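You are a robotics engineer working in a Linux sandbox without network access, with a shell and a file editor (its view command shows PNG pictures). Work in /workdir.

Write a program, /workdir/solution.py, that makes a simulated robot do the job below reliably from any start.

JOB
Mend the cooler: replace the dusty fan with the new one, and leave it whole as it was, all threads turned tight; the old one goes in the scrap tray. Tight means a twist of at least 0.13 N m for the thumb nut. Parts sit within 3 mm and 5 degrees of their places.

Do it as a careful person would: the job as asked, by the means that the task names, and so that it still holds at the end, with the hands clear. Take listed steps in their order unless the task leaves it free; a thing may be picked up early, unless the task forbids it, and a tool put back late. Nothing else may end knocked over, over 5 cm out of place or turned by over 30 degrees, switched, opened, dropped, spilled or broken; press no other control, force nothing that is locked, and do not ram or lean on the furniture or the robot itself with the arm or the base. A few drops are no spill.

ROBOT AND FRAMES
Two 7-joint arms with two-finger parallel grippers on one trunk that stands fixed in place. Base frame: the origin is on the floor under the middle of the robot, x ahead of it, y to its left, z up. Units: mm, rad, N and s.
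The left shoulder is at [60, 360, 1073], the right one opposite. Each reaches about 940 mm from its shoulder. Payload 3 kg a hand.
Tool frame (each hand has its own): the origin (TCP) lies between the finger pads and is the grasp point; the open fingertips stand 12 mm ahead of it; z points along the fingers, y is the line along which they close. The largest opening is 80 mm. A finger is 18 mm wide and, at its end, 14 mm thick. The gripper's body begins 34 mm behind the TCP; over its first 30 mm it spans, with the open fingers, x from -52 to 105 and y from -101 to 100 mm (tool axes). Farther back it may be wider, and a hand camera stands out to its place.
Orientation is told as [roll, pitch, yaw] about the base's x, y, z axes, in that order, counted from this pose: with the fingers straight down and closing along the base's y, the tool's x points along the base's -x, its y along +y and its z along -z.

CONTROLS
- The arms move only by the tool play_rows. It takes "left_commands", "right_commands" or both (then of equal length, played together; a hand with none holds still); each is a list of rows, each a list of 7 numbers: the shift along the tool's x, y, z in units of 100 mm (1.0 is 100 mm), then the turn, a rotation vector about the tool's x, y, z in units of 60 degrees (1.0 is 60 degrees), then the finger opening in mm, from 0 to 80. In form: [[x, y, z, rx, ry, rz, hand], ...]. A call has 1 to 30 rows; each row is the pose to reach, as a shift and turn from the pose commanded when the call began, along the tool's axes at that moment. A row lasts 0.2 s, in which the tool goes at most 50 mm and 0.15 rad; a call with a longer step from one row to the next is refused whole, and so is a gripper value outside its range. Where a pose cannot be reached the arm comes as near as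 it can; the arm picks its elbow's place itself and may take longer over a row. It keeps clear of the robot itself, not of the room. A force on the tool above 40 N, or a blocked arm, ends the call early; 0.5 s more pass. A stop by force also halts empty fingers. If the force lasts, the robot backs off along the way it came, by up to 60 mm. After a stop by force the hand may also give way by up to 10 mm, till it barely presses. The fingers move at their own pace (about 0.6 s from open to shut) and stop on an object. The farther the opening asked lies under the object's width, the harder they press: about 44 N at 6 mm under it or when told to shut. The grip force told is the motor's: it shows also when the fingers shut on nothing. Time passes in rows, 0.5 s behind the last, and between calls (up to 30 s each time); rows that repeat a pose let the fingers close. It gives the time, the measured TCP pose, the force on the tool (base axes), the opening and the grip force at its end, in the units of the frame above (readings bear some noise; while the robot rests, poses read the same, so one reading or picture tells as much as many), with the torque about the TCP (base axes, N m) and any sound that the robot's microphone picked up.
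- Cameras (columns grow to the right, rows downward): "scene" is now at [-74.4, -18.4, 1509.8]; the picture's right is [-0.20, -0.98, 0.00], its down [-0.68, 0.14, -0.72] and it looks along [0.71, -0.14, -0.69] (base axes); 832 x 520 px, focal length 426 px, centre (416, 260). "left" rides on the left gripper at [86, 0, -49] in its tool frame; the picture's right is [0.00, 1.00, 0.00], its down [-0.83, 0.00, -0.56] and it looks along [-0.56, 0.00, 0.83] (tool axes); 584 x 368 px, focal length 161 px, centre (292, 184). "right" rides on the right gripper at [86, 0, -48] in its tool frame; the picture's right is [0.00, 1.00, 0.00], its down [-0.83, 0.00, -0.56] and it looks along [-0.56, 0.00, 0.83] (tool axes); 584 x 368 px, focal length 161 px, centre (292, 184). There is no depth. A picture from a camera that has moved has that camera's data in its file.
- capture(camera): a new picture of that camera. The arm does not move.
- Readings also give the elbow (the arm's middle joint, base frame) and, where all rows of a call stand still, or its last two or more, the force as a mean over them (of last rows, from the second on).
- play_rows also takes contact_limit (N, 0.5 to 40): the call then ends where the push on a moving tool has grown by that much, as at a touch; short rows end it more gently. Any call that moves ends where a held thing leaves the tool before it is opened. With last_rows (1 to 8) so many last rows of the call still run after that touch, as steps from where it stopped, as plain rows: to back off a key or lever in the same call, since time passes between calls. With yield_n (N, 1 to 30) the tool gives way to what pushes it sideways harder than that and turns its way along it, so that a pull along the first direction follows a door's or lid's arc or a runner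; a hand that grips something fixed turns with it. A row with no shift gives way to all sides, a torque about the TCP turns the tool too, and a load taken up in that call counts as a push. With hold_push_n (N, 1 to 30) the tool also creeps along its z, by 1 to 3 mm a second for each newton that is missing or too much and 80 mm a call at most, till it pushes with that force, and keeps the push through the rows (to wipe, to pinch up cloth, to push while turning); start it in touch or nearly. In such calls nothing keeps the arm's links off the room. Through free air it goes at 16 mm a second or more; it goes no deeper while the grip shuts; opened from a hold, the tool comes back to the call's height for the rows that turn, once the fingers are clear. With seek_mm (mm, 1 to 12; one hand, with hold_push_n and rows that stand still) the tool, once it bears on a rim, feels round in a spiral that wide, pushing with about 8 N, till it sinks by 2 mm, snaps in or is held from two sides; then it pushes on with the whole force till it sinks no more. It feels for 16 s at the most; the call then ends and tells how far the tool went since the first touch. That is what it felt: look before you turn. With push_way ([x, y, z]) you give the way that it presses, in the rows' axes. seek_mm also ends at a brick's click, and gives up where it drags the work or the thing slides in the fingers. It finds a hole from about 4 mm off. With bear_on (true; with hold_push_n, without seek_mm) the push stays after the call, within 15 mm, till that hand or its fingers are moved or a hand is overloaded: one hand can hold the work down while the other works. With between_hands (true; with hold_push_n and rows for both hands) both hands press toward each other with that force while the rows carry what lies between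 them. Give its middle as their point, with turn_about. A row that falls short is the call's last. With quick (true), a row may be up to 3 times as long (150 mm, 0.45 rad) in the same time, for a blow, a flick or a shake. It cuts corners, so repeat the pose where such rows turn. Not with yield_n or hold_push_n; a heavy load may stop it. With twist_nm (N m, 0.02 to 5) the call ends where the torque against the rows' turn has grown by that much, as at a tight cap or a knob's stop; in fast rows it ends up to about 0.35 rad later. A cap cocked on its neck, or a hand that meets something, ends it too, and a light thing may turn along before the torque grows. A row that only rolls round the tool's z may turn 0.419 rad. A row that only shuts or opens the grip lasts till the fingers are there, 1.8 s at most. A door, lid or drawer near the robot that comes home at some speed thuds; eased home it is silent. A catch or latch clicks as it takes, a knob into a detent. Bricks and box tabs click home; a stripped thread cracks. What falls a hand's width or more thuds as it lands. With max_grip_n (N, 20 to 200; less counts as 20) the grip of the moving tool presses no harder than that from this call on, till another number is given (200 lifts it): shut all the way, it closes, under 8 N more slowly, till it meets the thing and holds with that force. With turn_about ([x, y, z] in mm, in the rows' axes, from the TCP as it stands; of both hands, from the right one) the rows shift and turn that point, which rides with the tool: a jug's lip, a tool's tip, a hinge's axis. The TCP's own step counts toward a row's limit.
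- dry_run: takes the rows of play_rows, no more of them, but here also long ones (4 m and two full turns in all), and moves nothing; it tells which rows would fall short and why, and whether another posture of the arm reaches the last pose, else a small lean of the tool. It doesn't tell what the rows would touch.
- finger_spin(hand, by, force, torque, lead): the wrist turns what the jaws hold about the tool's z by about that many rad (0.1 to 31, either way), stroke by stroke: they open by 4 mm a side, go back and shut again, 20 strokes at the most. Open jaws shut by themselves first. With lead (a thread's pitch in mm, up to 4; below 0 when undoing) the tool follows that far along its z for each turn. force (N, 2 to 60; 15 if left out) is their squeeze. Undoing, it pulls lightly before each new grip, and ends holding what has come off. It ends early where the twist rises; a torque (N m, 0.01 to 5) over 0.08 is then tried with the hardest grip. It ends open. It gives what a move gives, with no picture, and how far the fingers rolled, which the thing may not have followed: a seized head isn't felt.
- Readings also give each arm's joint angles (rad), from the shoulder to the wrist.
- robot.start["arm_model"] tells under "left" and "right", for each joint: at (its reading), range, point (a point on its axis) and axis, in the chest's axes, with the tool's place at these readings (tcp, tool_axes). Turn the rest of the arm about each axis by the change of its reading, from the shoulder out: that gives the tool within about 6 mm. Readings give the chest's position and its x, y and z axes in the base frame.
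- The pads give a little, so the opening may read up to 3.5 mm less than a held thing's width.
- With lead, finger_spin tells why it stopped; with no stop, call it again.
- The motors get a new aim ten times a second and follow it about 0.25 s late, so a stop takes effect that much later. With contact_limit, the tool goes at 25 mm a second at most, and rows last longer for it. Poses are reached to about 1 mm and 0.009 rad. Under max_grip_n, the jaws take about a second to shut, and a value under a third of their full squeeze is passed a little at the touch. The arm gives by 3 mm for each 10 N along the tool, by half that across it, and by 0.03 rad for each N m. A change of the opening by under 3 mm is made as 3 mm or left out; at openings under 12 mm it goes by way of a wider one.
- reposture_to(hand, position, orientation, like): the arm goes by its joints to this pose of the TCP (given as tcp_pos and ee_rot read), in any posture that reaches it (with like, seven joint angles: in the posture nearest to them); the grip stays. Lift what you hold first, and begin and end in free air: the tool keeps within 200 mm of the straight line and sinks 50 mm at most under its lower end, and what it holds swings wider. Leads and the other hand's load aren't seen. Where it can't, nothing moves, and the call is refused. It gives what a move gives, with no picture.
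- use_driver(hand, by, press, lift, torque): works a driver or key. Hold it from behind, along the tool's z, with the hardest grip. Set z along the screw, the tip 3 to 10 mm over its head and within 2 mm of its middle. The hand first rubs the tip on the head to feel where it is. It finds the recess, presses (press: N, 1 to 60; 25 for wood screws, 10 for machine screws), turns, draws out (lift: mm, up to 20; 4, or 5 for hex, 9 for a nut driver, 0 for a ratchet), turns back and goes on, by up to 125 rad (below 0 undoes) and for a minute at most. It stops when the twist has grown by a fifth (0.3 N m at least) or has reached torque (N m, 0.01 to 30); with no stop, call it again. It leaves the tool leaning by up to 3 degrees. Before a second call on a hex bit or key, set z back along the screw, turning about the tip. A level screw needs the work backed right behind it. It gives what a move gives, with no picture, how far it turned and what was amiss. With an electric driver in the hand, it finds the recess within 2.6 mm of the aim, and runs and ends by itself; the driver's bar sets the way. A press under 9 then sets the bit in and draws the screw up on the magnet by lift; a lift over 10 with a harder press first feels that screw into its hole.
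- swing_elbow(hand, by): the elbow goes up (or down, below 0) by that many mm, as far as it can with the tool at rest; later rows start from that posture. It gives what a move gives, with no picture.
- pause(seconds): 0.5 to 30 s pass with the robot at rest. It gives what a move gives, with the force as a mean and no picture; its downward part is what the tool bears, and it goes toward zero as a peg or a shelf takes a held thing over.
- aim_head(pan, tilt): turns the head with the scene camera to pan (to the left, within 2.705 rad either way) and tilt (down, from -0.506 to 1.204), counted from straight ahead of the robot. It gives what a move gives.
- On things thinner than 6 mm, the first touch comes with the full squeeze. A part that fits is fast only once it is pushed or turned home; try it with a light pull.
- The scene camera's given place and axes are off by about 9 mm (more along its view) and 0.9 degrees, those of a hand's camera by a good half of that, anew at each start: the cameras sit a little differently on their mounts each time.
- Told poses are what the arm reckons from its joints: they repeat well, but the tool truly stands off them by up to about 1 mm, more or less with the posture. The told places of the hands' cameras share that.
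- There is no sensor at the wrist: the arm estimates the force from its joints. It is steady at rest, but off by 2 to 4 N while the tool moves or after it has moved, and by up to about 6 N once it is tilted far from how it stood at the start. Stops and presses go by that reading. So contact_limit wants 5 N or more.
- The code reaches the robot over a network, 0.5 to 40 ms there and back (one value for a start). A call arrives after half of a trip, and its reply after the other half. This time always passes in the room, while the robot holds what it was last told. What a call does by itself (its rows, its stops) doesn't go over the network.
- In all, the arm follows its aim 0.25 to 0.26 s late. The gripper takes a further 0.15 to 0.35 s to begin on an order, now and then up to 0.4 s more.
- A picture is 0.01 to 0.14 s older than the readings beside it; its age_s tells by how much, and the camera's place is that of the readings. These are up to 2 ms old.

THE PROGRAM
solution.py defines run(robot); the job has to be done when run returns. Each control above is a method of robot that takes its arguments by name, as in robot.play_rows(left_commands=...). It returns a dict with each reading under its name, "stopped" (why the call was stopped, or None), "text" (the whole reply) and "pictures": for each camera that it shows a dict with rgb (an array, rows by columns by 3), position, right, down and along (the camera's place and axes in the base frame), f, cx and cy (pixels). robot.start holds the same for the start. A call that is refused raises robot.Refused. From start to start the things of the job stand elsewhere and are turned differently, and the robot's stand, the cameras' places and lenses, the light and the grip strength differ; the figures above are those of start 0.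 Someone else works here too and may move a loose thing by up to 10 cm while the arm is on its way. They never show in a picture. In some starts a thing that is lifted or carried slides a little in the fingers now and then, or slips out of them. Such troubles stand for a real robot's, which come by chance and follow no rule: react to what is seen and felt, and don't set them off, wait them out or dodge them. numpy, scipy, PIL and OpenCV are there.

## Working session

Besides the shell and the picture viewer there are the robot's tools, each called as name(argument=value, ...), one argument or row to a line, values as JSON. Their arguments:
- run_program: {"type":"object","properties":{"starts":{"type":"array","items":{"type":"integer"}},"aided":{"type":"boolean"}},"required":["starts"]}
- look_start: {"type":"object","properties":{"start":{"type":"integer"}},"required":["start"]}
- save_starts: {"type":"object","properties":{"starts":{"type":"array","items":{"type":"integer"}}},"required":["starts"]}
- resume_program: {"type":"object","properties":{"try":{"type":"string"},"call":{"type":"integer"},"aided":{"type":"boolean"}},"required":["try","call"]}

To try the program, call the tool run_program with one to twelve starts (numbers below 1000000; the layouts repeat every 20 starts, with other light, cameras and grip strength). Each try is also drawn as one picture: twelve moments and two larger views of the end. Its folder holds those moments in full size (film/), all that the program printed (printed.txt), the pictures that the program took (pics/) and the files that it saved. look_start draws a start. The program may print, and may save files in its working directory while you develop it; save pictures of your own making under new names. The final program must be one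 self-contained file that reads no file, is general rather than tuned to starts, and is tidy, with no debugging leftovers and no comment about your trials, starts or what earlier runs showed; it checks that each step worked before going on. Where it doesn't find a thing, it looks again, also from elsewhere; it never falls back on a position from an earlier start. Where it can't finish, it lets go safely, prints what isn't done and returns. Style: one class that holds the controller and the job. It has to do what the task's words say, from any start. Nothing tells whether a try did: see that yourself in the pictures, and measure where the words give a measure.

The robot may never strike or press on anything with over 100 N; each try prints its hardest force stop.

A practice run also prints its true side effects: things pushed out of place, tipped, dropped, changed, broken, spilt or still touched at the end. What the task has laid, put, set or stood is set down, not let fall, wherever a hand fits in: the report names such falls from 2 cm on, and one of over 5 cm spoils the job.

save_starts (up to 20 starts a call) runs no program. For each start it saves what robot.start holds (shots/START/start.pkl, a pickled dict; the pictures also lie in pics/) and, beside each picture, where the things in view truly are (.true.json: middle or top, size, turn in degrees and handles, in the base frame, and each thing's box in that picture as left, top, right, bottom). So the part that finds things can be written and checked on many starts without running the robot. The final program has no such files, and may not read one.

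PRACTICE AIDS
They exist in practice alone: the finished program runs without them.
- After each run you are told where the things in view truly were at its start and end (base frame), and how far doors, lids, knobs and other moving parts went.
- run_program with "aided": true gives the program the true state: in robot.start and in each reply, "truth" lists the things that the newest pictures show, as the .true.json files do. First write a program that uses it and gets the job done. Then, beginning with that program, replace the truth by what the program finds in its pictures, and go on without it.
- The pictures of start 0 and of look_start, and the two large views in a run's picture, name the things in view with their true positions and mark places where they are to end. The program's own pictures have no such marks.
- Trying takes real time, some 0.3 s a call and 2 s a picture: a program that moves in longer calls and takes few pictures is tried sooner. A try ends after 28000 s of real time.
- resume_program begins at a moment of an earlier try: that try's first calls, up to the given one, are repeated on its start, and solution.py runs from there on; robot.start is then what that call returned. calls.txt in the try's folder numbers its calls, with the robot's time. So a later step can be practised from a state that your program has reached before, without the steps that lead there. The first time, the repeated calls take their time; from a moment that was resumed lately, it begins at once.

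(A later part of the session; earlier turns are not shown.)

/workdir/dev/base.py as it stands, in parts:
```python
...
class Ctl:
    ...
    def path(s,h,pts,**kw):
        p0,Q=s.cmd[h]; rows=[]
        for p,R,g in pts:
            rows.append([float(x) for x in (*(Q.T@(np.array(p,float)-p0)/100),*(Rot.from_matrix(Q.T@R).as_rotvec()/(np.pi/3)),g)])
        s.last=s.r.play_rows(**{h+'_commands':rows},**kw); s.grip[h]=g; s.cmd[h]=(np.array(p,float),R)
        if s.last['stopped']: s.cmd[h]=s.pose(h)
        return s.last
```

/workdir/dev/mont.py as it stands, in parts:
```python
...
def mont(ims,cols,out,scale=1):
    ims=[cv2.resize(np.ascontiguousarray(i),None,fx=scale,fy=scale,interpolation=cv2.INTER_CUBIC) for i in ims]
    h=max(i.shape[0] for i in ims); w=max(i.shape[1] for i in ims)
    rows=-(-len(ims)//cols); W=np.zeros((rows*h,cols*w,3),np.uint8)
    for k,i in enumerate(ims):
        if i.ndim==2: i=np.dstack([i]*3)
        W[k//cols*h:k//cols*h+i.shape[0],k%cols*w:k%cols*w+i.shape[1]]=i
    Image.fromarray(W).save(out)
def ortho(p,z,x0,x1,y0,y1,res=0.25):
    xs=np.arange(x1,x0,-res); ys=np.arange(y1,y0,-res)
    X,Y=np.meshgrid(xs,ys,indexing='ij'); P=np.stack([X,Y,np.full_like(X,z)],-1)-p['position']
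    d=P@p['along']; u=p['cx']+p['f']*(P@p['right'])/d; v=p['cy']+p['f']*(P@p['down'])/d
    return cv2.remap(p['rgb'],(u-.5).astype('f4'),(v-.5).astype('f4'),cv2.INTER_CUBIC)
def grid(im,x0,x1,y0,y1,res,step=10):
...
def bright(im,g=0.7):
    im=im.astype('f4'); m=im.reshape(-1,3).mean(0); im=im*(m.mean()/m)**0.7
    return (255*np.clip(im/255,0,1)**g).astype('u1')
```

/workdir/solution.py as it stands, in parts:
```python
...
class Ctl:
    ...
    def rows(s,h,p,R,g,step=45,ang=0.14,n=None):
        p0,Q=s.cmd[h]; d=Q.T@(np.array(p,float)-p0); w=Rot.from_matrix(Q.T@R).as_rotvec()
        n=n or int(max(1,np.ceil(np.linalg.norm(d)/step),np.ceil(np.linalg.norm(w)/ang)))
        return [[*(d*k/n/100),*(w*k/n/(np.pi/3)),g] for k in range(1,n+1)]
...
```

```bash
cd /workdir; cut -c1-130 runs/006_start1/printed.txt | head -70
```

```text
    [539.7, -48.1, 810.5] [0.0, -0.001, -2.175] F [-0.9, 1.0, 1.3] M [-0.25, 0.03, -0.02] w 27.3 0.0 stop None t 9.2
    [540.1, -48.2, 809.7] [0.0, 0.002, -0.967] F [0.7, 0.6, 0.4] M [-0.13, 0.19, -0.06] w 27.3 0.1 stop None t 10.3
    [540.1, -48.3, 809.7] [0.0, 0.001, -0.972] F [0.2, 0.3, 0.6] M [-0.1, 0.15, -0.06] w 27.3 0.1 stop None t 11.3
    [539.6, -48.2, 810.1] [0.0, -0.002, -2.18] F [-0.8, -0.5, 1.1] M [-0.07, 0.0, -0.17] w 27.3 0.1 stop None t 12.4
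    [540.0, -47.8, 810.5] [0.004, 0.002, -0.963] F [-0.5, 0.0, 0.4] M [-0.1, 0.03, 0.04] w 27.3 0.1 stop None t 13.7
    [540.1, -47.9, 810.5] [0.003, 0.002, -0.972] F [-0.4, 0.1, 0.9] M [-0.12, 0.08, 0.05] w 27.3 0.1 stop None t 14.6
    [539.8, -47.9, 810.1] [0.002, -0.003, -2.176] F [-0.9, 0.4, 1.1] M [-0.2, 0.01, 0.08] w 27.3 0.1 stop None t 15.9
    [540.3, -48.1, 810.0] [0.004, 0.0, -0.963] F [0.4, 0.1, 1.6] M [-0.1, 0.13, 0.07] w 27.3 0.1 stop None t 17.7
    [540.2, -48.0, 810.1] [0.003, 0.0, -0.971] F [0.6, 0.1, 1.7] M [-0.09, 0.15, 0.07] w 27.3 0.0 stop None t 18.6
    [540.0, -47.9, 810.1] [0.0, 0.001, -2.173] F [-0.3, 0.5, 0.9] M [-0.19, 0.1, -0.02] w 27.3 0.1 stop None t 20.3
    TRUTH [('thumb nut', [540.0, -48.0, 781.0], -90.0, 0), ('thumb nut', [540.0, -108.0, 781.0], -90.0, 0)]
0 788    [540.7, -48.4, 788.6] [0.0, 0.002, -0.967] F [4.1, 1.9, -4.0] M [-0.2, -0.04, 0.03] w 17.1 29.4 stop None t 23.9
1 788.13    [540.5, -47.6, 788.5] [0.0, 0.0, -0.972] F [1.0, 1.0, -4.1] M [-0.15, 0.07, -0.02] w 16.9 26.3 stop None t 28.2
2 788.27    [540.5, -47.7, 788.3] [0.0, 0.002, -0.97] F [0.0, 0.6, -4.4] M [-0.17, -0.02, -0.12] w 16.9 25.5 stop None t 32.4
3 788.4    [540.7, -47.9, 788.4] [0.0, 0.0, -0.967] F [2.0, 0.4, -5.1] M [-0.09, 0.07, -0.14] w 17.2 25.4 stop None t 36.8
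    TRUTH [('thumb nut', [540.0, -48.0, 781.0], -175.0, 0), ('thumb nut', [540.0, -108.0, 781.0], -90.0, 0)]
4 788.54    [540.2, -47.5, 788.8] [0.0, -0.002, -0.97] F [1.6, 2.4, -5.5] M [-0.26, 0.21, -0.1] w 16.9 25.8 stop None t 41.3
5 788.67    [540.7, -48.0, 789.2] [0.002, 0.0, -0.969] F [5.4, 1.0, -3.0] M [-0.14, -0.02, 0.02] w 16.9 25.2 stop None t 45.9
6 788.8    [540.4, -47.6, 788.9] [0.002, -0.001, -0.97] F [-0.1, 0.1, -4.1] M [-0.01, 0.05, 0.08] w 17.2 25.6 stop None t 50.4
7 788.94    [540.4, -47.6, 789.0] [0.001, 0.003, -0.972] F [0.4, -0.4, -3.7] M [0.08, 0.1, -0.05] w 17.1 26.8 stop None t 55.0
    TRUTH [('thumb nut', [540.0, -48.0, 782.0], 100.0, 0), ('thumb nut', [540.0, -108.0, 781.0], -90.0, 0)]
8 789.07    [540.5, -47.7, 789.0] [0.0, 0.0, -0.969] F [1.7, 0.6, -5.4] M [-0.08, 0.27, 0.05] w 16.9 25.6 stop None t 59.6
9 789.2    [540.5, -47.7, 789.1] [0.0, 0.0, -0.972] F [0.9, 1.0, -4.6] M [-0.25, 0.13, -0.06] w 16.9 25.7 stop None t 64.1
10 789.34    [540.4, -47.8, 789.1] [0.0, -0.002, -0.969] F [0.8, 1.0, -4.1] M [-0.05, 0.14, 0.0] w 17.4 26.4 stop None t 68.7
11 789.47    [540.4, -47.9, 789.2] [0.0, 0.0, -0.97] F [1.6, 0.1, -4.8] M [-0.05, 0.23, 0.05] w 17.1 26.2 stop None t 73.2
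    TRUTH [('thumb nut', [540.0, -48.0, 783.0], 14.0, 0), ('thumb nut', [540.0, -108.0, 781.0], -90.0, 0)]
12 789.61    [540.2, -47.6, 789.8] [0.002, 0.0, -0.971] F [2.1, 0.5, -4.3] M [-0.11, 0.01, 0.04] w 16.9 25.9 stop None t 77.4
13 789.74    [540.1, -47.4, 789.8] [0.0, 0.003, -0.97] F [1.4, 0.9, -4.7] M [-0.06, 0.03, 0.09] w 17.1 25.8 stop None t 81.8
14 789.87    [540.6, -48.1, 789.4] [0.001, 0.0, -0.971] F [6.4, 1.5, -5.3] M [0.01, 0.04, -0.03] w 17.4 26.3 stop None t 86.9
15 790.01    [540.4, -47.6, 789.6] [0.002, -0.002, -0.969] F [0.8, -0.5, -1.7] M [0.15, 0.1, -0.04] w 16.9 26.0 stop None t 91.3
    TRUTH [('thumb nut', [540.0, -48.0, 783.0], -72.0, 0), ('thumb nut', [540.0, -108.0, 781.0], -90.0, 0)]
16 790.14    [540.1, -47.4, 789.8] [0.002, 0.005, -0.963] F [1.6, 4.1, -3.4] M [-0.13, 0.0, -0.12] w 17.1 25.7 stop None t 95.9
17 790.27    [540.3, -47.8, 789.8] [0.002, 0.001, -0.971] F [-0.1, -0.4, -3.8] M [-0.01, 0.12, -0.08] w 17.4 26.5 stop None t 100.
18 790.41    [540.3, -47.9, 790.2] [0.0, -0.002, -0.97] F [1.1, 0.1, -3.2] M [-0.14, 0.11, -0.13] w 17.1 26.5 stop None t 105.1
19 790.54    [540.6, -48.0, 790.2] [0.002, -0.002, -0.97] F [3.5, 0.1, -3.4] M [0.04, 0.1, 0.03] w 16.9 26.4 stop None t 109.6
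    TRUTH [('thumb nut', [540.0, -48.0, 784.0], -159.0, 0), ('thumb nut', [540.0, -108.0, 781.0], -90.0, 0)]
20 790.68    [540.7, -47.9, 790.0] [0.002, -0.003, -0.969] F [1.2, 0.3, -4.1] M [-0.17, 0.16, -0.1] w 17.4 25.6 stop None t 113.8
21 790.81    [540.4, -47.9, 790.3] [0.002, 0.002, -0.971] F [1.8, 0.5, -3.5] M [-0.11, 0.27, -0.1] w 17.2 29.1 stop None t 118.3
22 790.94    [540.4, -48.0, 790.6] [0.002, 0.0, -0.97] F [4.6, 1.3, -3.3] M [-0.09, 0.14, -0.14] w 16.9 26.2 stop None t 122.6
23 791.08    [540.4, -47.9, 790.7] [0.004, -0.002, -0.969] F [4.0, 1.0, -2.9] M [-0.03, 0.14, -0.07] w 17.1 29.3 stop None t 127.0
    TRUTH [('thumb nut', [540.0, -48.0, 784.0], 117.0, 0), ('thumb nut', [540.0, -108.0, 781.0], -90.0, 0)]
24 791.21    [540.4, -47.8, 790.9] [0.002, 0.002, -0.967] F [-0.6, 0.7, -4.4] M [-0.15, -0.02, -0.03] w 17.4 26.4 stop None t 131.
25 791.34    [540.5, -47.8, 790.9] [0.0, 0.003, -0.97] F [1.3, 1.5, -3.2] M [-0.06, 0.15, 0.07] w 16.9 25.7 stop None t 135.5
26 791.48    [540.1, -47.9, 791.2] [0.005, 0.002, -0.971] F [0.7, 1.7, -3.8] M [-0.06, -0.02, -0.19] w 16.9 29.1 stop None t 140.1
27 791.61    [540.2, -48.0, 791.1] [0.0, 0.002, -0.972] F [0.7, 0.0, -4.2] M [-0.08, -0.01, 0.01] w 17.4 29.6 stop None t 144.9
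    TRUTH [('thumb nut', [540.0, -48.0, 785.0], 31.0, 0), ('thumb nut', [540.0, -108.0, 781.0], -90.0, 0)]
28 791.75    [540.0, -47.7, 791.6] [0.002, 0.0, -0.97] F [0.4, 0.0, -3.8] M [-0.09, 0.04, -0.12] w 17.2 28.9 stop None t 149.3
29 791.88    [540.2, -48.1, 791.7] [0.002, 0.002, -0.97] F [4.7, 1.1, -4.9] M [-0.06, 0.0, -0.04] w 16.9 25.9 stop None t 153.8
30 792.01    [540.1, -47.8, 791.4] [0.004, 0.002, -0.97] F [-0.4, 0.8, -4.8] M [-0.11, -0.08, 0.03] w 17.1 29.3 stop None t 158.2
31 792.15    [540.0, -47.9, 792.9] [0.002, 0.002, -0.97] F [0.2, 0.0, 0.8] M [-0.05, 0.02, -0.15] w 17.4 26.6 stop None t 163.0
    TRUTH [('thumb nut', [540.0, -48.0, 787.0], -55.0, 0), ('thumb nut', [540.0, -108.0, 781.0], -90.0, 0)]
32 792.28    [539.9, -47.9, 793.8] [0.004, 0.002, -0.976] F [0.9, -0.3, 1.2] M [-0.15, 0.21, -0.04] w 17.1 25.8 stop None t 167.5
33 792.41    [540.0, -47.6, 794.0] [0.003, 0.002, -0.97] F [-0.4, 0.1, 0.4] M [-0.12, 0.09, -0.02] w 17.1 26.7 stop None t 172.3
34 792.55    [540.1, -47.7, 793.5] [0.002, 0.0, -0.974] F [-1.0, -0.3, 0.4] M [-0.17, 0.02, -0.05] w 17.4 26.8 stop None t 176.9
35 792.68    [540.2, -47.4, 793.7] [0.002, 0.0, -0.974] F [-0.4, -0.7, -0.1] M [-0.13, -0.01, -0.06] w 17.2 26.1 stop None t 181.3
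    TRUTH [('thumb nut', [540.0, -48.0, 787.0], -138.0, 0), ('thumb nut', [540.0, -108.0, 781.0], -90.0, 0)]
36 792.82    [540.1, -47.6, 794.2] [0.002, 0.005, -0.974] F [0.1, -0.1, 0.7] M [-0.08, 0.08, -0.02] w 16.9 25.7 stop None t 185.8
37 792.95    [540.1, -47.7, 793.9] [0.002, 0.004, -0.974] F [-0.3, 1.5, 0.3] M [-0.25, 0.1, -0.11] w 17.1 26.1 stop None t 190.4
38 793.08    [540.1, -47.9, 794.4] [0.001, 0.004, -0.974] F [-0.3, -1.1, 1.1] M [0.07, 0.03, -0.18] w 17.4 25.9 stop None t 195.0
39 793.22    [540.2, -47.7, 794.8] [0.004, 0.002, -0.974] F [1.3, -0.1, 0.7] M [0.04, 0.26, -0.09] w 16.9 26.0 stop None t 199.4
    TRUTH [('thumb nut', [540.0, -48.0, 788.0], 137.0, 0), ('thumb nut', [540.0, -108.0, 781.0], -90.0, 0)]
40 793.35    [540.2, -48.1, 794.3] [0.003, 0.003, -0.971] F [-0.1, 0.7, 2.2] M [-0.1, -0.07, -0.06] w 16.9 26.4 stop None t 203.7
41 793.48    [540.2, -47.7, 794.3] [0.004, 0.003, -0.973] F [-0.3, 0.3, 0.6] M [-0.06, 0.07, -0.08] w 17.2 26.5 stop None t 208.3
42 793.62    [540.2, -47.8, 794.8] [0.004, 0.003, -0.968] F [0.2, 0.0, 1.1] M [-0.13, 0.19, -0.07] w 16.9 26.1 stop None t 212.8
43 793.75    [540.4, -47.9, 794.8] [0.004, 0.004, -0.97] F [0.8, 0.1, 1.7] M [-0.12, 0.29, -0.12] w 16.9 26.2 stop None t 217.0
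    TRUTH [('thumb nut', [540.0, -48.0, 788.0], 54.0, 0), ('thumb nut', [540.0, -108.0, 781.0], -90.0, 0)]
44 793.89    [540.5, -47.9, 794.9] [0.0, 0.0, -0.972] F [1.1, -0.4, 1.8] M [-0.05, 0.18, -0.06] w 17.2 26.5 stop None t 221.7
45 794.02    [540.2, -48.0, 794.8] [0.0, 0.002, -0.972] F [0.8, 0.3, 1.0] M [-0.15, 0.14, -0.11] w 16.9 28.8 stop None t 226.1
46 794.15    [539.8, -47.7, 795.0] [0.002, 0.004, -0.976] F [1.2, -0.7, 1.1] M [-0.05, 0.23, -0.04] w 16.9 26.3 stop None t 230.7
47 794.29    [540.1, -48.2, 795.1] [0.002, 0.004, -0.97] F [1.1, 0.0, 0.1] M [0.02, 0.27, -0.11] w 17.2 25.6 stop None t 235.3
```

```bash
cd /workdir; python3 -c "
import sys; sys.path.insert(0,'dev')
from mont import *
from scipy.spatial.transform import Rotation as Rot
S=pickle.load(open('runs/005_start1/shots.pkl','rb'))
for s in S: print(s['tcp'][0],Rot.from_matrix(s['tcp'][1]@np.diag([-1,1,-1])).as_euler('xyz'))
T=pickle.load(open('runs/006_start1/shots.pkl','rb'))
mont([bright(s['rgb'][::-1,::-1][50:170,222:362]) for s in [S[0],S[1],T[0],T[1],T[8],T[-4],T[-2],T[-1]]],4,'v/a.png',3)
"; head -8 runs/005_start1/calls.txt
```

```text
[540.6 -53.6 791. ] [-2.000e-03  0.000e+00 -2.276e+00]
[542.6 -49.7 791.7] [ 0.004  0.002 -0.778]
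[542.6 -50.  792.8] [ 0.007  0.003 -0.78 ]
[542.6 -49.9 792.8] [ 0.007  0.004 -0.784]
[542.6 -49.9 792.8] [ 0.007  0.004 -0.784]
1 2.0 s play_rows
2 7.9 s play_rows
3 8.8 s play_rows
4 9.9 s play_rows
5 9.9 s capture
6 12.8 s play_rows
7 14.9 s play_rows
8 17.6 s play_rows
```

View /workdir/v/a.png

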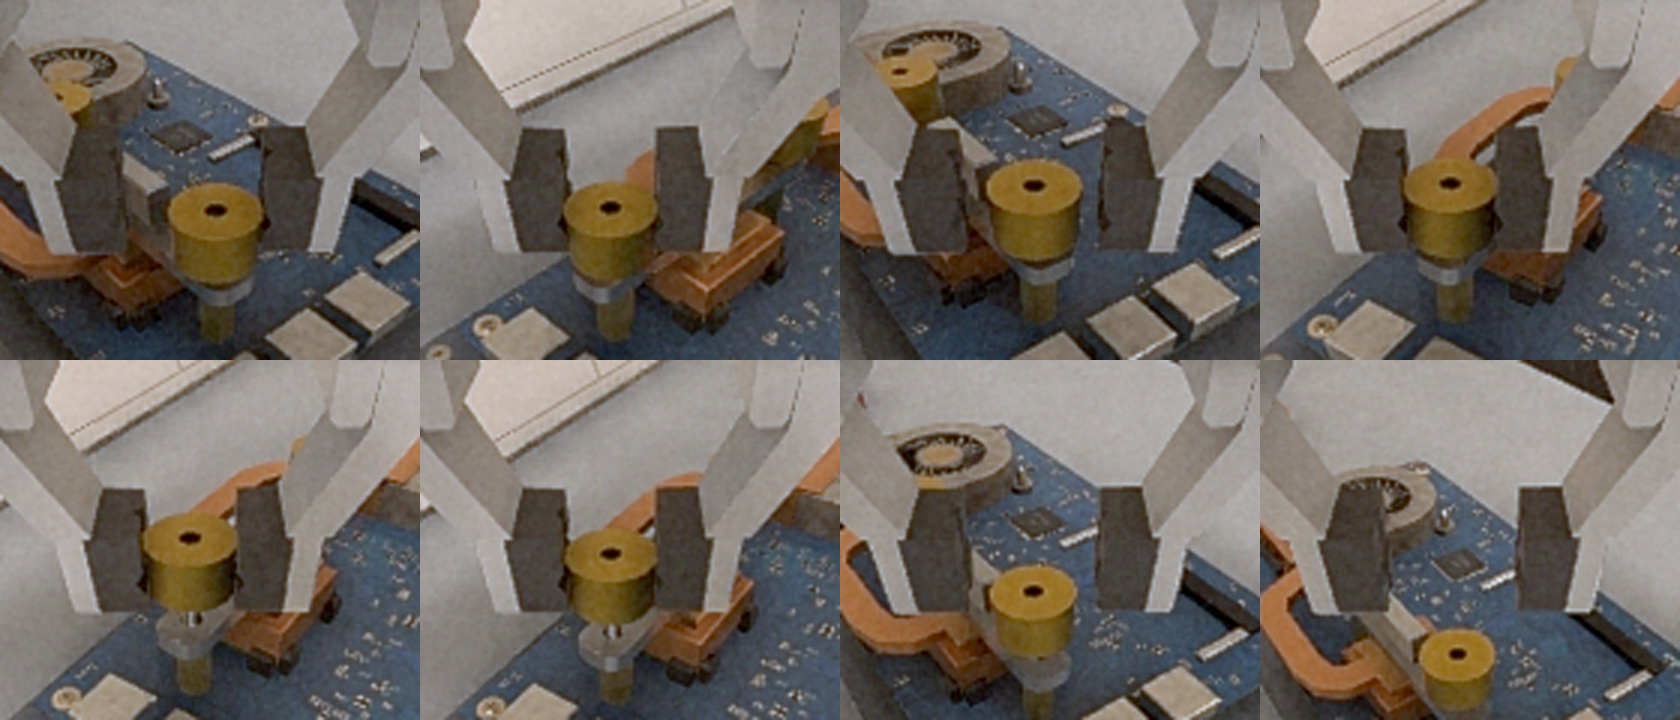

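```bash
cd /workdir; python3 -c "
import sys; sys.path.insert(0,'dev')
from mont import *
S=pickle.load(open('runs/002_start1/shots.pkl','rb'))
b=(200,1000,-700,500)
import json
im=grid(bright(ortho(S[0],740,*b,1.0)),*b,1.0,100)
for s in range(20):
    T={}
    for c in ('scene','left','right'):
        for t in json.load(open(f'shots/{s}/pics/000_{c}.true.json'))['things']: T[t['name']]=t
    o=np.array(T['clamp bar']['centre'][:2])-[540,-78]
    f=np.array(T['new fan']['centre'][:2])-o
    cv2.circle(im,(int(500-f[1]),int(1000-f[0])),28,(255,0,0),1)
    if 'leaflet' in T:
        L=T['leaflet']; c=np.array(L['centre'][:2])-o; a=np.radians(L['yaw']); u=np.array([np.cos(a),np.sin(a)]); v=np.array([-u[1],u[0]])
        P=np.array([c+i*210*u+j*96.5*v for i,j in((1,1),(1,-1),(-1,-1),(-1,1))])
        cv2.polylines(im,[np.c_[500-P[:,1],1000-P[:,0]].astype('i4')],True,(0,0,255))
Image.fromarray(im).save('v/a.png')
"
```

```text
(no output)
```

View /workdir/v/a.png

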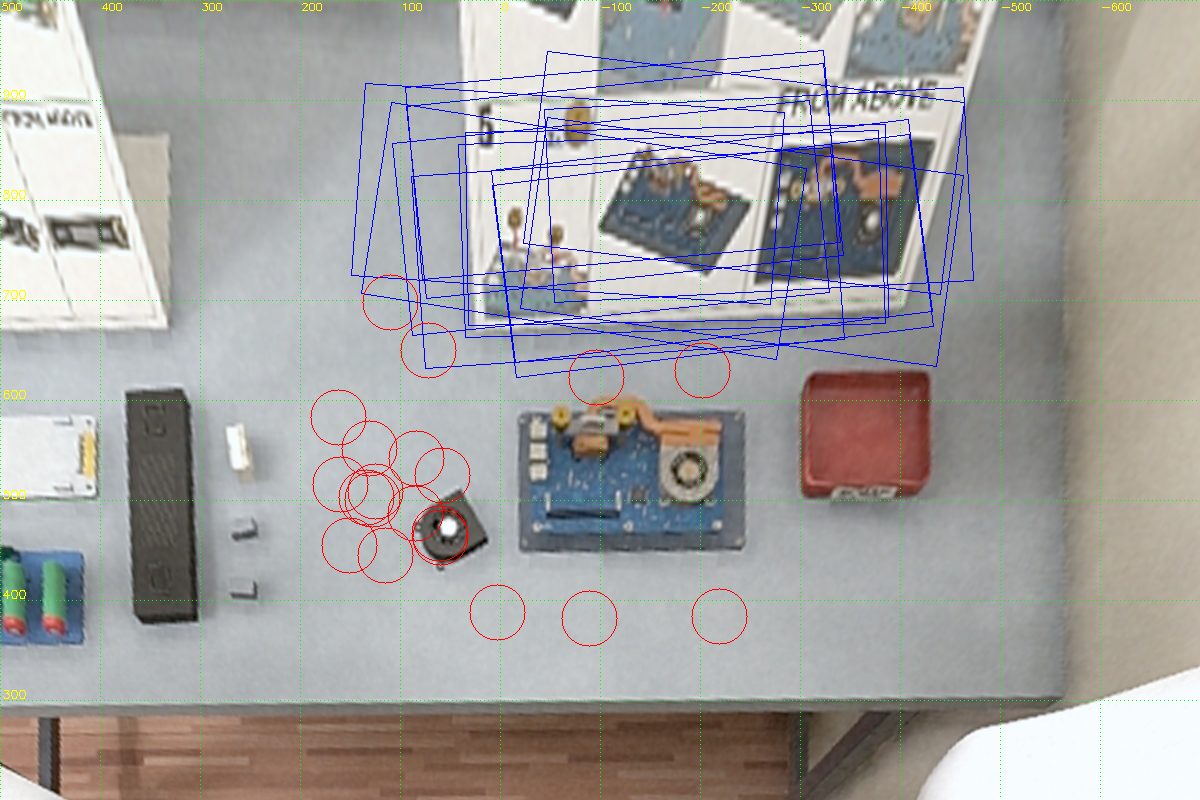

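```bash
cd /workdir; cat > dev/base.py <<'EOF'
import numpy as np, pickle, time
from scipy.spatial.transform import Rotation as Rot
R0=np.diag([-1.,1,-1])
def rpy(r,p,y): return Rot.from_euler('xyz',[r,p,y]).as_matrix()@R0
def Y(y): return rpy(0,0,y)
class Ctl:
    def __init__(s,robot):
        s.r=robot; s.last=robot.start; s.cmd={}; s.grip={}
        for h in('left','right'):
            s.cmd[h]=s.pose(h); s.grip[h]=s.last[h+'_width']
        s.shots=[]
    def pose(s,h): return np.array(s.last[h+'_tcp_pos'],float), rpy(*s.last[h+'_ee_rot'])
    def path(s,h,pts,**kw):
        p0,Q=s.cmd[h]; rows=[]
        for p,R,g in pts:
            rows.append([round(float(x),3) for x in (*(Q.T@(np.array(p,float)-p0)/100),*(Rot.from_matrix(Q.T@R).as_rotvec()/(np.pi/3)),g)])
        s.last=s.r.play_rows(**{h+'_commands':rows},**kw); s.grip[h]=g; r=np.array(rows[-1])
        s.cmd[h]=(p0+Q@r[:3]*100,Q@Rot.from_rotvec(r[3:6]*np.pi/3).as_matrix())
        if s.last['stopped'] or 'hold_push_n' in kw: s.cmd[h]=s.pose(h)
        return s.last
    def move(s,h,p,R=None,g=None,step=45,hold=0,ang=0.14,**kw):
        p0,Q=s.cmd[h]; R=Q if R is None else R; g=s.grip[h] if g is None else g
        d=np.array(p,float)-p0; w=Rot.from_matrix(Q.T@R).as_rotvec()
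        n=int(max(1,np.ceil(np.linalg.norm(d)/step),np.ceil(np.linalg.norm(w)/ang)))
        pts=[(p0+d*k/n,Q@Rot.from_rotvec(w*k/n).as_matrix(),g) for k in range(1,n+1)]
        return s.path(h,pts+[pts[-1]]*hold,**kw)
    def fine(s,h,p,R=None,g=None,tol=0.3,**kw):
        R=s.cmd[h][1] if R is None else R
        s.move(h,p,R,g,**kw)
        for k in range(3):
            e=np.array(p)-s.pose(h)[0]
            if np.linalg.norm(e)<tol: break
            s.cmd[h]=s.pose(h); s.move(h,p,R)
        print('  fine',k,np.round(np.array(p)-s.pose(h)[0],2))
    def snap(s,c,tag=''):
        o=s.r.capture(camera=c); p=dict(o['pictures'][c]); p['tag']=tag; p['cam']=c
        p['tcp']=s.pose(c) if c!='scene' else None
        p['truth']=o.get('truth'); p['width']=o['right_width']
        s.shots.append(p); pickle.dump(s.shots,open('shots.pkl','wb')); return p
    def show(s,t='',h='right'):
        o=s.last
        print(t,o[h+'_tcp_pos'],o[h+'_ee_rot'],'F',o[h+'_wrist_force'],'M',o[h+'_moment'],'w',o[h+'_width'],o[h+'_finger_force'],'t',o['time_s'])
        known=('time_s','left_','right_','chest','head','right joints','left joints')
        for l in o['text'].split('\n'):
            if not l.startswith(known): print('    TEXT',l)
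    def tr(s,p,names=('nut','bar','pipe','fan')):
        print('    TRUTH',[(t['name'][:9],t['centre'],t['yaw'],t['tilt']) for t in (p['truth'] if isinstance(p['truth'],list) else p['truth']['things']) if any(n in t['name'] for n in names)])
    def spin(s,h='right',**kw):
        s.last=s.r.finger_spin(hand=h,**kw); print('spin',kw); s.show(h=h); s.cmd[h]=s.pose(h); s.grip[h]=s.last[h+'_width']
    def strokes(s,xy,z,a,b,n,dz,shut=15,opn=24,m=3):
        pts=[]
        for k in range(n):
            pts+=[([*xy,z],Y(a),shut)]+[([*xy,z+dz*q/m],Y(a+(b-a)*q/m),shut) for q in range(1,m+1)]
            z+=dz
            pts+=[([*xy,z],Y(b),opn)]+[([*xy,z],Y(b+(a-b)*q/m),opn) for q in range(1,m+1)]
        s.path('right',pts); return z
H='right'; Q=np.pi/2
EOF
cat dev/base.py > solution.py; cat >> solution.py <<'EOF'
def run(robot):
    c=Ctl(robot)
    c.move('left',[400,350,1080],Y(0))
    a,b=Q-0.6,Q+0.6
    for i,y in enumerate((-48,-108)):
        xy=(540,y)
        c.move(H,[*xy,900 if i==0 else 820],Y(a),g=25)
        c.fine(H,[*xy,805]); z=788
        c.move(H,[*xy,z]); c.show()
        for k in range(11):
            z=c.strokes(xy,z,a,b,3,0.134,shut=(15,12)[i]); c.show(k)
            if k in(0,5,9,10): c.tr(c.snap(H),['nut'])
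        c.move(H,[*xy,z],Y(Q)); c.move(H,[*xy,z],g=0); c.show('grip'); c.snap(H,'nutgrip')
        c.move(H,[*xy,z+14],step=2,contact_limit=8); c.show('up'); c.tr(c.snap(H,'nutup'),['nut'])
        P=[400,-20-40*i]
        c.move(H,[*P,z+14]); c.move(H,[*P,760]); c.move(H,[*P,750],step=1,contact_limit=6); c.show('down')
        c.move(H,c.cmd[H][0],g=30); c.tr(c.snap(H,'nutdown'),['nut']); c.move(H,[*P,780]); c.snap(H,'nutpark'); c.move(H,[*P,820])
    c.move(H,[540,-78,820],Y(Q),g=20); c.snap(H,'bar')
    c.move(H,[560,-78,810],Y(0),g=80); c.snap(H,'bar')
    c.move(H,[570,-78,830],rpy(0,0.5,0)); c.snap(H,'bar')
    c.move(H,[540,-78,820],Y(Q),g=20)
    c.fine(H,[540,-78,805]); c.move(H,[540,-78,787.5]); c.move(H,[540,-78,787.5],g=0); c.show('bar'); c.tr(c.snap(H,'bargrip'),['bar'])
    c.move(H,[540,-78,810],step=3,contact_limit=8); c.show('up'); c.tr(c.snap(H,'barup'),['bar'])
    P=[350,-60]
    c.move(H,[*P,810]); c.move(H,[*P,765]); c.move(H,[*P,752],step=1,contact_limit=6); c.show('down')
    c.move(H,c.cmd[H][0],g=25); c.tr(c.snap(H,'bardown'),['bar']); c.move(H,[*P,780]); c.snap(H,'barpark'); c.move(H,[*P,820])
    c.move(H,[540,-78,815],Y(Q),g=80); c.snap(H,'pipe')
    c.move(H,[560,-78,810],Y(0),g=80); c.snap(H,'pipe')
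    c.move(H,[580,-100,830],rpy(0,0.5,0)); c.snap(H,'pipe')
    c.move(H,[540,-100,820],Y(Q),g=20)
EOF
```

```text
(no output)
```

run_program(
  starts=[1],
  aided=true,
)

```text
start 1: the program crashed; ended at 17 s after 9 calls; force stops 0; side effects: none; picture: runs/007_start1/film.png
truly, at the start (base frame, mm): new fan middle [463.0, 60.0, 746.0], turned -150.0 degrees; copper heat pipe middle [548.0, -131.0, 762.0], turned -90.0 degrees; clamp bar middle [540.0, -78.0, 777.0], turned -90.0 degrees; thumb nut middle [540.0, -48.0, 781.0], turned -90.0 degrees; thumb nut middle [540.0, -108.0, 781.0], turned -90.0 degrees; dusty fan middle [504.0, -172.0, 760.0], turned -90.0 degrees; scrap tray top [547.0, -345.0, 744.0], turned -90.0 degrees; scrap tray middle [547.0, -345.0, 751.0], turned -90.0 degrees; leaflet middle [766.0, -172.0, 873.0], turned -88.0 degrees; rubber foot middle [407.0, 265.0, 746.0], turned -95.0 degrees; rubber foot middle [467.0, 265.0, 746.0], turned -81.0 degrees; plug block middle [537.0, 265.0, 750.0], turned -82.0 degrees; battery cover middle [487.0, 345.0, 750.0], turned 2.0 degrees
truly, at the end (base frame, mm): new fan middle [463.0, 60.0, 746.0], turned -150.0 degrees; copper heat pipe middle [548.0, -131.0, 762.0], turned -90.0 degrees; clamp bar middle [540.0, -78.0, 777.0], turned -90.0 degrees; thumb nut middle [540.0, -48.0, 781.0], turned 117.0 degrees; thumb nut middle [540.0, -108.0, 781.0], turned -90.0 degrees; dusty fan middle [504.0, -172.0, 760.0], turned -90.0 degrees; scrap tray top [547.0, -345.0, 744.0], turned -90.0 degrees; leaflet middle [766.0, -172.0, 873.0], turned -88.0 degrees; scrap tray middle [547.0, -345.0, 751.0], turned -90.0 degrees; plug block middle [537.0, 265.0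, 750.0], turned -82.0 degrees; rubber foot middle [467.0, 265.0, 746.0], turned -81.0 degrees; battery cover middle [487.0, 345.0, 750.0], turned 2.0 degrees; rubber foot middle [407.0, 265.0, 746.0], turned -95.0 degrees; battery cell middle [395.0, 450.0, 753.0], turned -180.0 degrees; protection board middle [442.0, 550.0, 753.0], turned -90.0 degrees; cell holder middle [403.0, 550.0, 745.0], turned -90.0 degrees
  fine 2 [ 0.1  0.2 -0.2]
 [539.7, -48.2, 787.9] [0.004, -0.002, 0.971] F [-0.8, 2.0, 1.2] M [-0.24, 0.04, 0.02] w 25.3 0.0 t 8.4
0 [539.8, -48.0, 787.8] [0.002, 0.005, 0.97] F [-0.2, -0.1, -0.1] M [0.06, 0.06, 0.15] w 24.4 0.1 t 17.2
Traceback (most recent call last):
  File "solution.py", line 69, in run
    if k in(0,5,9,10): c.tr(c.snap(H),['nut'])
                            ~~~~~~^^^
  File "solution.py", line 38, in snap
    p['truth']=o.get('truth'); p['width']=o['right_width']
                                          ~^^^^^^^^^^^^^^^
KeyError: 'right_width'
```

```bash
cd /workdir; cut -c1-150 runs/007_start1/printed.txt | head -48
```

```text
  fine 2 [ 0.1  0.2 -0.2]
 [539.7, -48.2, 787.9] [0.004, -0.002, 0.971] F [-0.8, 2.0, 1.2] M [-0.24, 0.04, 0.02] w 25.3 0.0 t 8.4
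0 [539.8, -48.0, 787.8] [0.002, 0.005, 0.97] F [-0.2, -0.1, -0.1] M [0.06, 0.06, 0.15] w 24.4 0.1 t 17.2
Traceback (most recent call last):
  File "solution.py", line 69, in run
    if k in(0,5,9,10): c.tr(c.snap(H),['nut'])
                            ~~~~~~^^^
  File "solution.py", line 38, in snap
    p['truth']=o.get('truth'); p['width']=o['right_width']
                                          ~^^^^^^^^^^^^^^^
KeyError: 'right_width'
```

```bash
cd /workdir; sed -i "s/p\['width'\]=o\['right_width'\]/p['width']=s.last['right_width']/" dev/base.py solution.py
```

```text
(no output)
```

run_program(
  starts=[1],
  aided=true,
)

```text
start 1: the program ran to its end; ended at 255 s after 100 calls; force stops 0; side effects: none; picture: runs/008_start1/film.png
truly, at the start (base frame, mm): new fan middle [463.0, 60.0, 746.0], turned -150.0 degrees; copper heat pipe middle [548.0, -131.0, 762.0], turned -90.0 degrees; clamp bar middle [540.0, -78.0, 777.0], turned -90.0 degrees; thumb nut middle [540.0, -48.0, 781.0], turned -90.0 degrees; thumb nut middle [540.0, -108.0, 781.0], turned -90.0 degrees; dusty fan middle [504.0, -172.0, 760.0], turned -90.0 degrees; scrap tray top [547.0, -345.0, 744.0], turned -90.0 degrees; scrap tray middle [547.0, -345.0, 751.0], turned -90.0 degrees; leaflet middle [766.0, -172.0, 873.0], turned -88.0 degrees; rubber foot middle [407.0, 265.0, 746.0], turned -95.0 degrees; rubber foot middle [467.0, 265.0, 746.0], turned -81.0 degrees; plug block middle [537.0, 265.0, 750.0], turned -82.0 degrees; battery cover middle [487.0, 345.0, 750.0], turned 2.0 degrees
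truly, at the end (base frame, mm): new fan middle [463.0, 60.0, 746.0], turned -150.0 degrees; copper heat pipe middle [548.0, -131.0, 762.0], turned -90.0 degrees; clamp bar middle [350.0, -60.0, 746.0], turned -90.0 degrees; thumb nut middle [399.0, -20.0, 746.0], turned -3.0 degrees; thumb nut middle [399.0, -61.0, 746.0], turned 23.0 degrees; dusty fan middle [504.0, -172.0, 760.0], turned -90.0 degrees; scrap tray top [547.0, -345.0, 744.0], turned -90.0 degrees; leaflet middle [766.0, -172.0, 873.0], turned -88.0 degrees; scrap tray middle [547.0, -345.0, 751.0], turned -90.0 degrees; battery cover middle [487.0, 345.0, 750.0], turned 2.0 degrees; battery cell middle [395.0, 450.0, 753.0], turned -180.0 degrees; rubber foot middle [407.0, 265.0, 746.0], turned -95.0 degrees; rubber foot middle [467.0, 265.0, 746.0], turned -81.0 degrees; plug block middle [537.0, 265.0, 750.0], turned -82.0 degrees; protection board middle [442.0, 550.0, 753.0], turned -90.0 degrees; cell holder middle [403.0, 550.0, 745.0], turned -90.0 degrees
 w 23.8 0.1 t 151.6
4 [540.5, -107.7, 789.8] [0.008, -0.002, 0.967] F [0.5, -0.9, 0.8] M [0.01, 0.22, -0.03] w 23.9 0.0 t 159.9
5 [540.2, -107.4, 789.7] [0.004, 0.002, 0.972] F [1.1, -0.1, 0.8] M [-0.11, 0.14, -0.01] w 23.9 0.0 t 168.4
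    TRUTH [('thumb nut', [399.0, -20.0, 746.0], -3.0, 0), ('thumb nut', [540.0, -108.0, 783.0], 67.0, 0)]
6 [540.4, -107.9, 790.5] [0.005, -0.002, 0.972] F [1.0, -0.2, 1.0] M [-0.14, 0.25, -0.04] w 23.9 0.2 t 176.8
7 [540.0, -107.5, 791.0] [0.007, -0.002, 0.965] F [1.9, -0.5, 1.7] M [0.08, 0.39, -0.07] w 23.9 0.1 t 184.3
8 [540.5, -108.1, 791.6] [0.007, -0.002, 0.971] F [0.5, 0.3, 1.2] M [-0.02, 0.23, -0.06] w 23.9 0.0 t 192.2
9 [540.3, -107.0, 791.2] [0.002, -0.002, 0.971] F [-0.1, 0.2, 1.7] M [-0.15, 0.09, -0.08] w 23.8 0.1 t 201.0
    TRUTH [('thumb nut', [399.0, -20.0, 746.0], -3.0, 0), ('thumb nut', [540.0, -108.0, 785.0], 175.0, 0)]
10 [540.1, -107.4, 792.1] [0.003, 0.002, 0.972] F [-0.2, 1.0, 1.3] M [-0.23, 0.01, 0.04] w 23.8 0.1 t 209.9
    TRUTH [('thumb nut', [399.0, -20.0, 746.0], -3.0, 0), ('thumb nut', [540.0, -107.0, 785.0], 22.0, 0)]
grip [540.0, -107.6, 791.9] [0.002, 0.0, 1.578] F [0.1, -1.3, 1.1] M [-0.04, -0.05, -0.05] w 16.8 43.9 t 212.5
up [540.3, -107.9, 806.0] [0.002, -0.002, 1.578] F [0.0, -0.1, 1.2] M [-0.11, 0.05, -0.14] w 16.8 43.9 t 214.7
    TRUTH [('thumb nut', [399.0, -20.0, 746.0], -3.0, 0), ('thumb nut', [540.0, -108.0, 799.0], 23.0, 0)]
down [399.7, -60.7, 753.1] [0.002, 0.0, 1.578] F [1.1, -0.9, 1.6] M [0.05, 0.26, 0.1] w 16.8 43.7 t 219.7
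    TEXT stopped in row 11 (right hand): the force on the tool changed by as much as was asked; the commanded pose now lies on the row's line, as far along as the tool got
    TRUTH [('thumb nut', [399.0, -20.0, 746.0], -3.0, 0), ('thumb nut', [399.0, -61.0, 746.0], 23.0, 0)]
  fine 2 [-0.3  0.  -0.3]
bar [540.1, -78.1, 787.1] [0.0, 0.002, 1.578] F [1.0, 0.7, 0.4] M [-0.17, 0.3, -0.08] w 5.0 44.0 t 235.6
    TRUTH [('clamp bar', [540.0, -78.0, 777.0], -89.0, 0)]
up [540.4, -78.2, 809.7] [0.0, 0.002, 1.576] F [0.0, -0.7, 1.3] M [-0.02, 0.15, -0.25] w 5.0 44.2 t 237.7
    TRUTH [('clamp bar', [540.0, -78.0, 800.0], -90.0, 0)]
down [350.3, -60.7, 756.5] [0.0, 0.002, 1.576] F [0.5, 0.6, 1.3] M [-0.34, 0.11, 0.05] w 5.0 44.4 t 243.3
    TEXT stopped in row 13 (right hand): the force on the tool changed by as much as was asked; the commanded pose now lies on the row's line, as far along as the tool got
    TRUTH [('clamp bar', [350.0, -60.0, 746.0], -90.0, 0)]
```

```bash
cd /workdir; cut -c1-150 runs/008_start1/printed.txt | head -44; tail -2 runs/008_start1/calls.txt
```

```text
  fine 2 [0.2 0.3 0.6]
 [539.0, -47.4, 787.5] [0.002, -0.002, 0.971] F [-1.0, 1.5, 2.4] M [-0.24, -0.03, 0.09] w 25.3 0.1 t 8.5
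0 [540.0, -47.8, 788.3] [0.0, 0.002, 0.963] F [0.2, 0.0, -0.1] M [0.1, 0.09, 0.01] w 24.4 0.1 t 17.0
    TRUTH [('thumb nut', [540.0, -48.0, 781.0], 117.0, 0), ('thumb nut', [540.0, -108.0, 781.0], -90.0, 0)]
1 [539.6, -47.9, 788.3] [0.005, -0.003, 0.965] F [-1.2, 0.6, 1.4] M [-0.11, 0.11, -0.04] w 24.1 0.1 t 25.7
2 [539.9, -47.1, 788.9] [0.002, 0.002, 0.965] F [-0.6, 1.3, 1.1] M [-0.15, -0.01, -0.1] w 24.1 0.1 t 34.1
3 [539.6, -47.7, 789.2] [0.004, -0.004, 0.965] F [-1.0, 0.6, 1.0] M [-0.18, 0.0, 0.04] w 24.5 0.0 t 42.9
4 [539.5, -47.4, 790.2] [0.003, 0.0, 0.97] F [-0.8, 1.9, 1.8] M [-0.27, 0.17, -0.01] w 24.4 0.1 t 50.9
5 [539.8, -47.1, 790.0] [-0.002, -0.004, 0.967] F [-1.0, 1.1, 1.2] M [-0.23, 0.02, 0.14] w 24.1 0.1 t 58.9
    TRUTH [('thumb nut', [540.0, -48.0, 783.0], 50.0, 0), ('thumb nut', [540.0, -108.0, 781.0], -90.0, 0)]
6 [539.7, -48.0, 790.9] [0.004, -0.003, 0.963] F [0.5, 0.6, 0.9] M [-0.03, 0.13, -0.08] w 24.2 0.1 t 67.8
7 [539.4, -47.6, 790.7] [-0.002, -0.003, 0.97] F [-0.5, -0.3, 1.8] M [-0.05, 0.02, 0.0] w 24.4 0.1 t 76.8
8 [539.5, -47.6, 791.3] [-0.002, 0.0, 0.965] F [-0.2, 0.1, -0.2] M [-0.15, 0.0, -0.01] w 24.4 0.2 t 84.9
9 [539.5, -48.2, 791.8] [0.004, -0.004, 0.963] F [1.0, 0.4, 1.6] M [-0.12, 0.25, -0.07] w 24.5 0.1 t 93.4
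    TRUTH [('thumb nut', [540.0, -48.0, 785.0], 150.0, 0), ('thumb nut', [540.0, -108.0, 781.0], -90.0, 0)]
10 [539.8, -47.8, 791.7] [0.004, -0.005, 0.965] F [-0.3, 0.5, 0.2] M [-0.24, 0.13, 0.01] w 24.4 0.0 t 101.6
    TRUTH [('thumb nut', [540.0, -48.0, 785.0], -4.0, 0), ('thumb nut', [540.0, -108.0, 781.0], -90.0, 0)]
grip [540.1, -47.9, 792.4] [-0.002, -0.002, 1.576] F [1.3, -0.5, 0.4] M [-0.08, 0.12, 0.02] w 16.9 43.8 t 104.2
up [539.8, -48.0, 806.2] [-0.002, -0.002, 1.576] F [-0.3, 0.6, 0.4] M [-0.04, 0.06, -0.08] w 16.9 44.0 t 106.4
    TRUTH [('thumb nut', [539.0, -48.0, 799.0], -3.0, 0), ('thumb nut', [540.0, -108.0, 781.0], -90.0, 0)]
down [399.9, -20.2, 753.9] [-0.002, 0.0, 1.576] F [-0.1, 0.0, 0.6] M [-0.12, 0.11, -0.02] w 16.9 43.9 t 111.3
    TEXT stopped in row 10 (right hand): the force on the tool changed by as much as was asked; the commanded pose now lies on the row's line, as far 
    TRUTH [('thumb nut', [399.0, -20.0, 746.0], -3.0, 0), ('thumb nut', [540.0, -108.0, 781.0], -90.0, 0)]
  fine 2 [-0.3 -0.7  0.2]
 [540.6, -107.7, 787.7] [0.004, 0.006, 0.975] F [-0.2, 1.1, 1.2] M [-0.18, 0.07, 0.07] w 25.1 0.0 t 119.1
0 [540.8, -107.3, 787.9] [0.006, 0.002, 0.967] F [-0.4, -0.5, 1.3] M [-0.04, 0.1, -0.05] w 23.9 0.0 t 126.6
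    TRUTH [('thumb nut', [399.0, -20.0, 746.0], -3.0, 0), ('thumb nut', [540.0, -108.0, 781.0], 116.0, 0)]
1 [540.8, -107.7, 788.3] [0.004, -0.002, 0.97] F [0.1, 0.1, 1.3] M [0.06, 0.15, 0.05] w 23.7 0.0 t 135.0
2 [540.5, -108.0, 788.7] [0.006, -0.004, 0.972] F [1.9, -0.4, 1.8] M [-0.02, 0.25, -0.07] w 23.7 0.0 t 143.1
3 [540.5, -107.5, 789.3] [0.004, 0.0, 0.965] F [0.0, -0.3, 0.4] M [0.03, 0.13, -0.11] w 23.8 0.1 t 151.6
4 [540.5, -107.7, 789.8] [0.008, -0.002, 0.967] F [0.5, -0.9, 0.8] M [0.01, 0.22, -0.03] w 23.9 0.0 t 159.9
5 [540.2, -107.4, 789.7] [0.004, 0.002, 0.972] F [1.1, -0.1, 0.8] M [-0.11, 0.14, -0.01] w 23.9 0.0 t 168.4
    TRUTH [('thumb nut', [399.0, -20.0, 746.0], -3.0, 0), ('thumb nut', [540.0, -108.0, 783.0], 67.0, 0)]
6 [540.4, -107.9, 790.5] [0.005, -0.002, 0.972] F [1.0, -0.2, 1.0] M [-0.14, 0.25, -0.04] w 23.9 0.2 t 176.8
7 [540.0, -107.5, 791.0] [0.007, -0.002, 0.965] F [1.9, -0.5, 1.7] M [0.08, 0.39, -0.07] w 23.9 0.1 t 184.3
8 [540.5, -108.1, 791.6] [0.007, -0.002, 0.971] F [0.5, 0.3, 1.2] M [-0.02, 0.23, -0.06] w 23.9 0.0 t 192.2
9 [540.3, -107.0, 791.2] [0.002, -0.002, 0.971] F [-0.1, 0.2, 1.7] M [-0.15, 0.09, -0.08] w 23.8 0.1 t 201.0
    TRUTH [('thumb nut', [399.0, -20.0, 746.0], -3.0, 0), ('thumb nut', [540.0, -108.0, 785.0], 175.0, 0)]
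10 [540.1, -107.4, 792.1] [0.003, 0.002, 0.972] F [-0.2, 1.0, 1.3] M [-0.23, 0.01, 0.04] w 23.8 0.1 t 209.9
    TRUTH [('thumb nut', [399.0, -20.0, 746.0], -3.0, 0), ('thumb nut', [540.0, -107.0, 785.0], 22.0, 0)]
grip [540.0, -107.6, 791.9] [0.002, 0.0, 1.578] F [0.1, -1.3, 1.1] M [-0.04, -0.05, -0.05] w 16.8 43.9 t 212.5
up [540.3, -107.9, 806.0] [0.002, -0.002, 1.578] F [0.0, -0.1, 1.2] M [-0.11, 0.05, -0.14] w 16.8 43.9 t 214.7
    TRUTH [('thumb nut', [399.0, -20.0, 746.0], -3.0, 0), ('thumb nut', [540.0, -108.0, 799.0], 23.0, 0)]
down [399.7, -60.7, 753.1] [0.002, 0.0, 1.578] F [1.1, -0.9, 1.6] M [0.05, 0.26, 0.1] w 16.8 43.7 t 219.7
99 251.9 s capture
100 254.9 s play_rows
```

```bash
cd /workdir; python3 -c "
import sys; sys.path.insert(0,'dev')
from mont import *
S=pickle.load(open('runs/008_start1/shots.pkl','rb'))
S=[s for s in S if s['tag']]
print([s['tag'] for s in S])
def crop(s,P,w=60,h=45):
    d=np.array(P)-s['position']; u=int(292+161.1*(d@s['right'])/(d@s['along'])); v=int(184+161.1*(d@s['down'])/(d@s['along']))
    return bright(s['rgb'])[v-h:v+h,u-w:u+w][::-1,::-1]
ims=[crop(S[0],S[0]['tcp'][0]-[0,0,10]),crop(S[1],S[1]['tcp'][0]-[0,0,10]),crop(S[3],[400,-20,750]),crop(S[5],S[5]['tcp'][0]-[0,0,10])]
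ims+=[crop(s,[540,-78,775]) for s in S[8:12]]+[crop(S[12],S[12]['tcp'][0]-[0,0,10]),crop(S[14],[350,-60,745])]+[crop(s,[540,-78,765]) for s in S[15:17]]
mont(ims,4,'v/a.png',3.8)
b=(510,580,-210,-30)
mont([grid(bright(ortho(s,z,*b,0.15)),*b,0.15) for s,z in ((S[10],783),(S[17],770))],1,'v/b.png')
"
```

```text
['nutgrip', 'nutup', 'nutdown', 'nutpark', 'nutgrip', 'nutup', 'nutdown', 'nutpark', 'bar', 'bar', 'bar', 'bargrip', 'barup', 'bardown', 'barpark', 'pipe', 'pipe', 'pipe']
```

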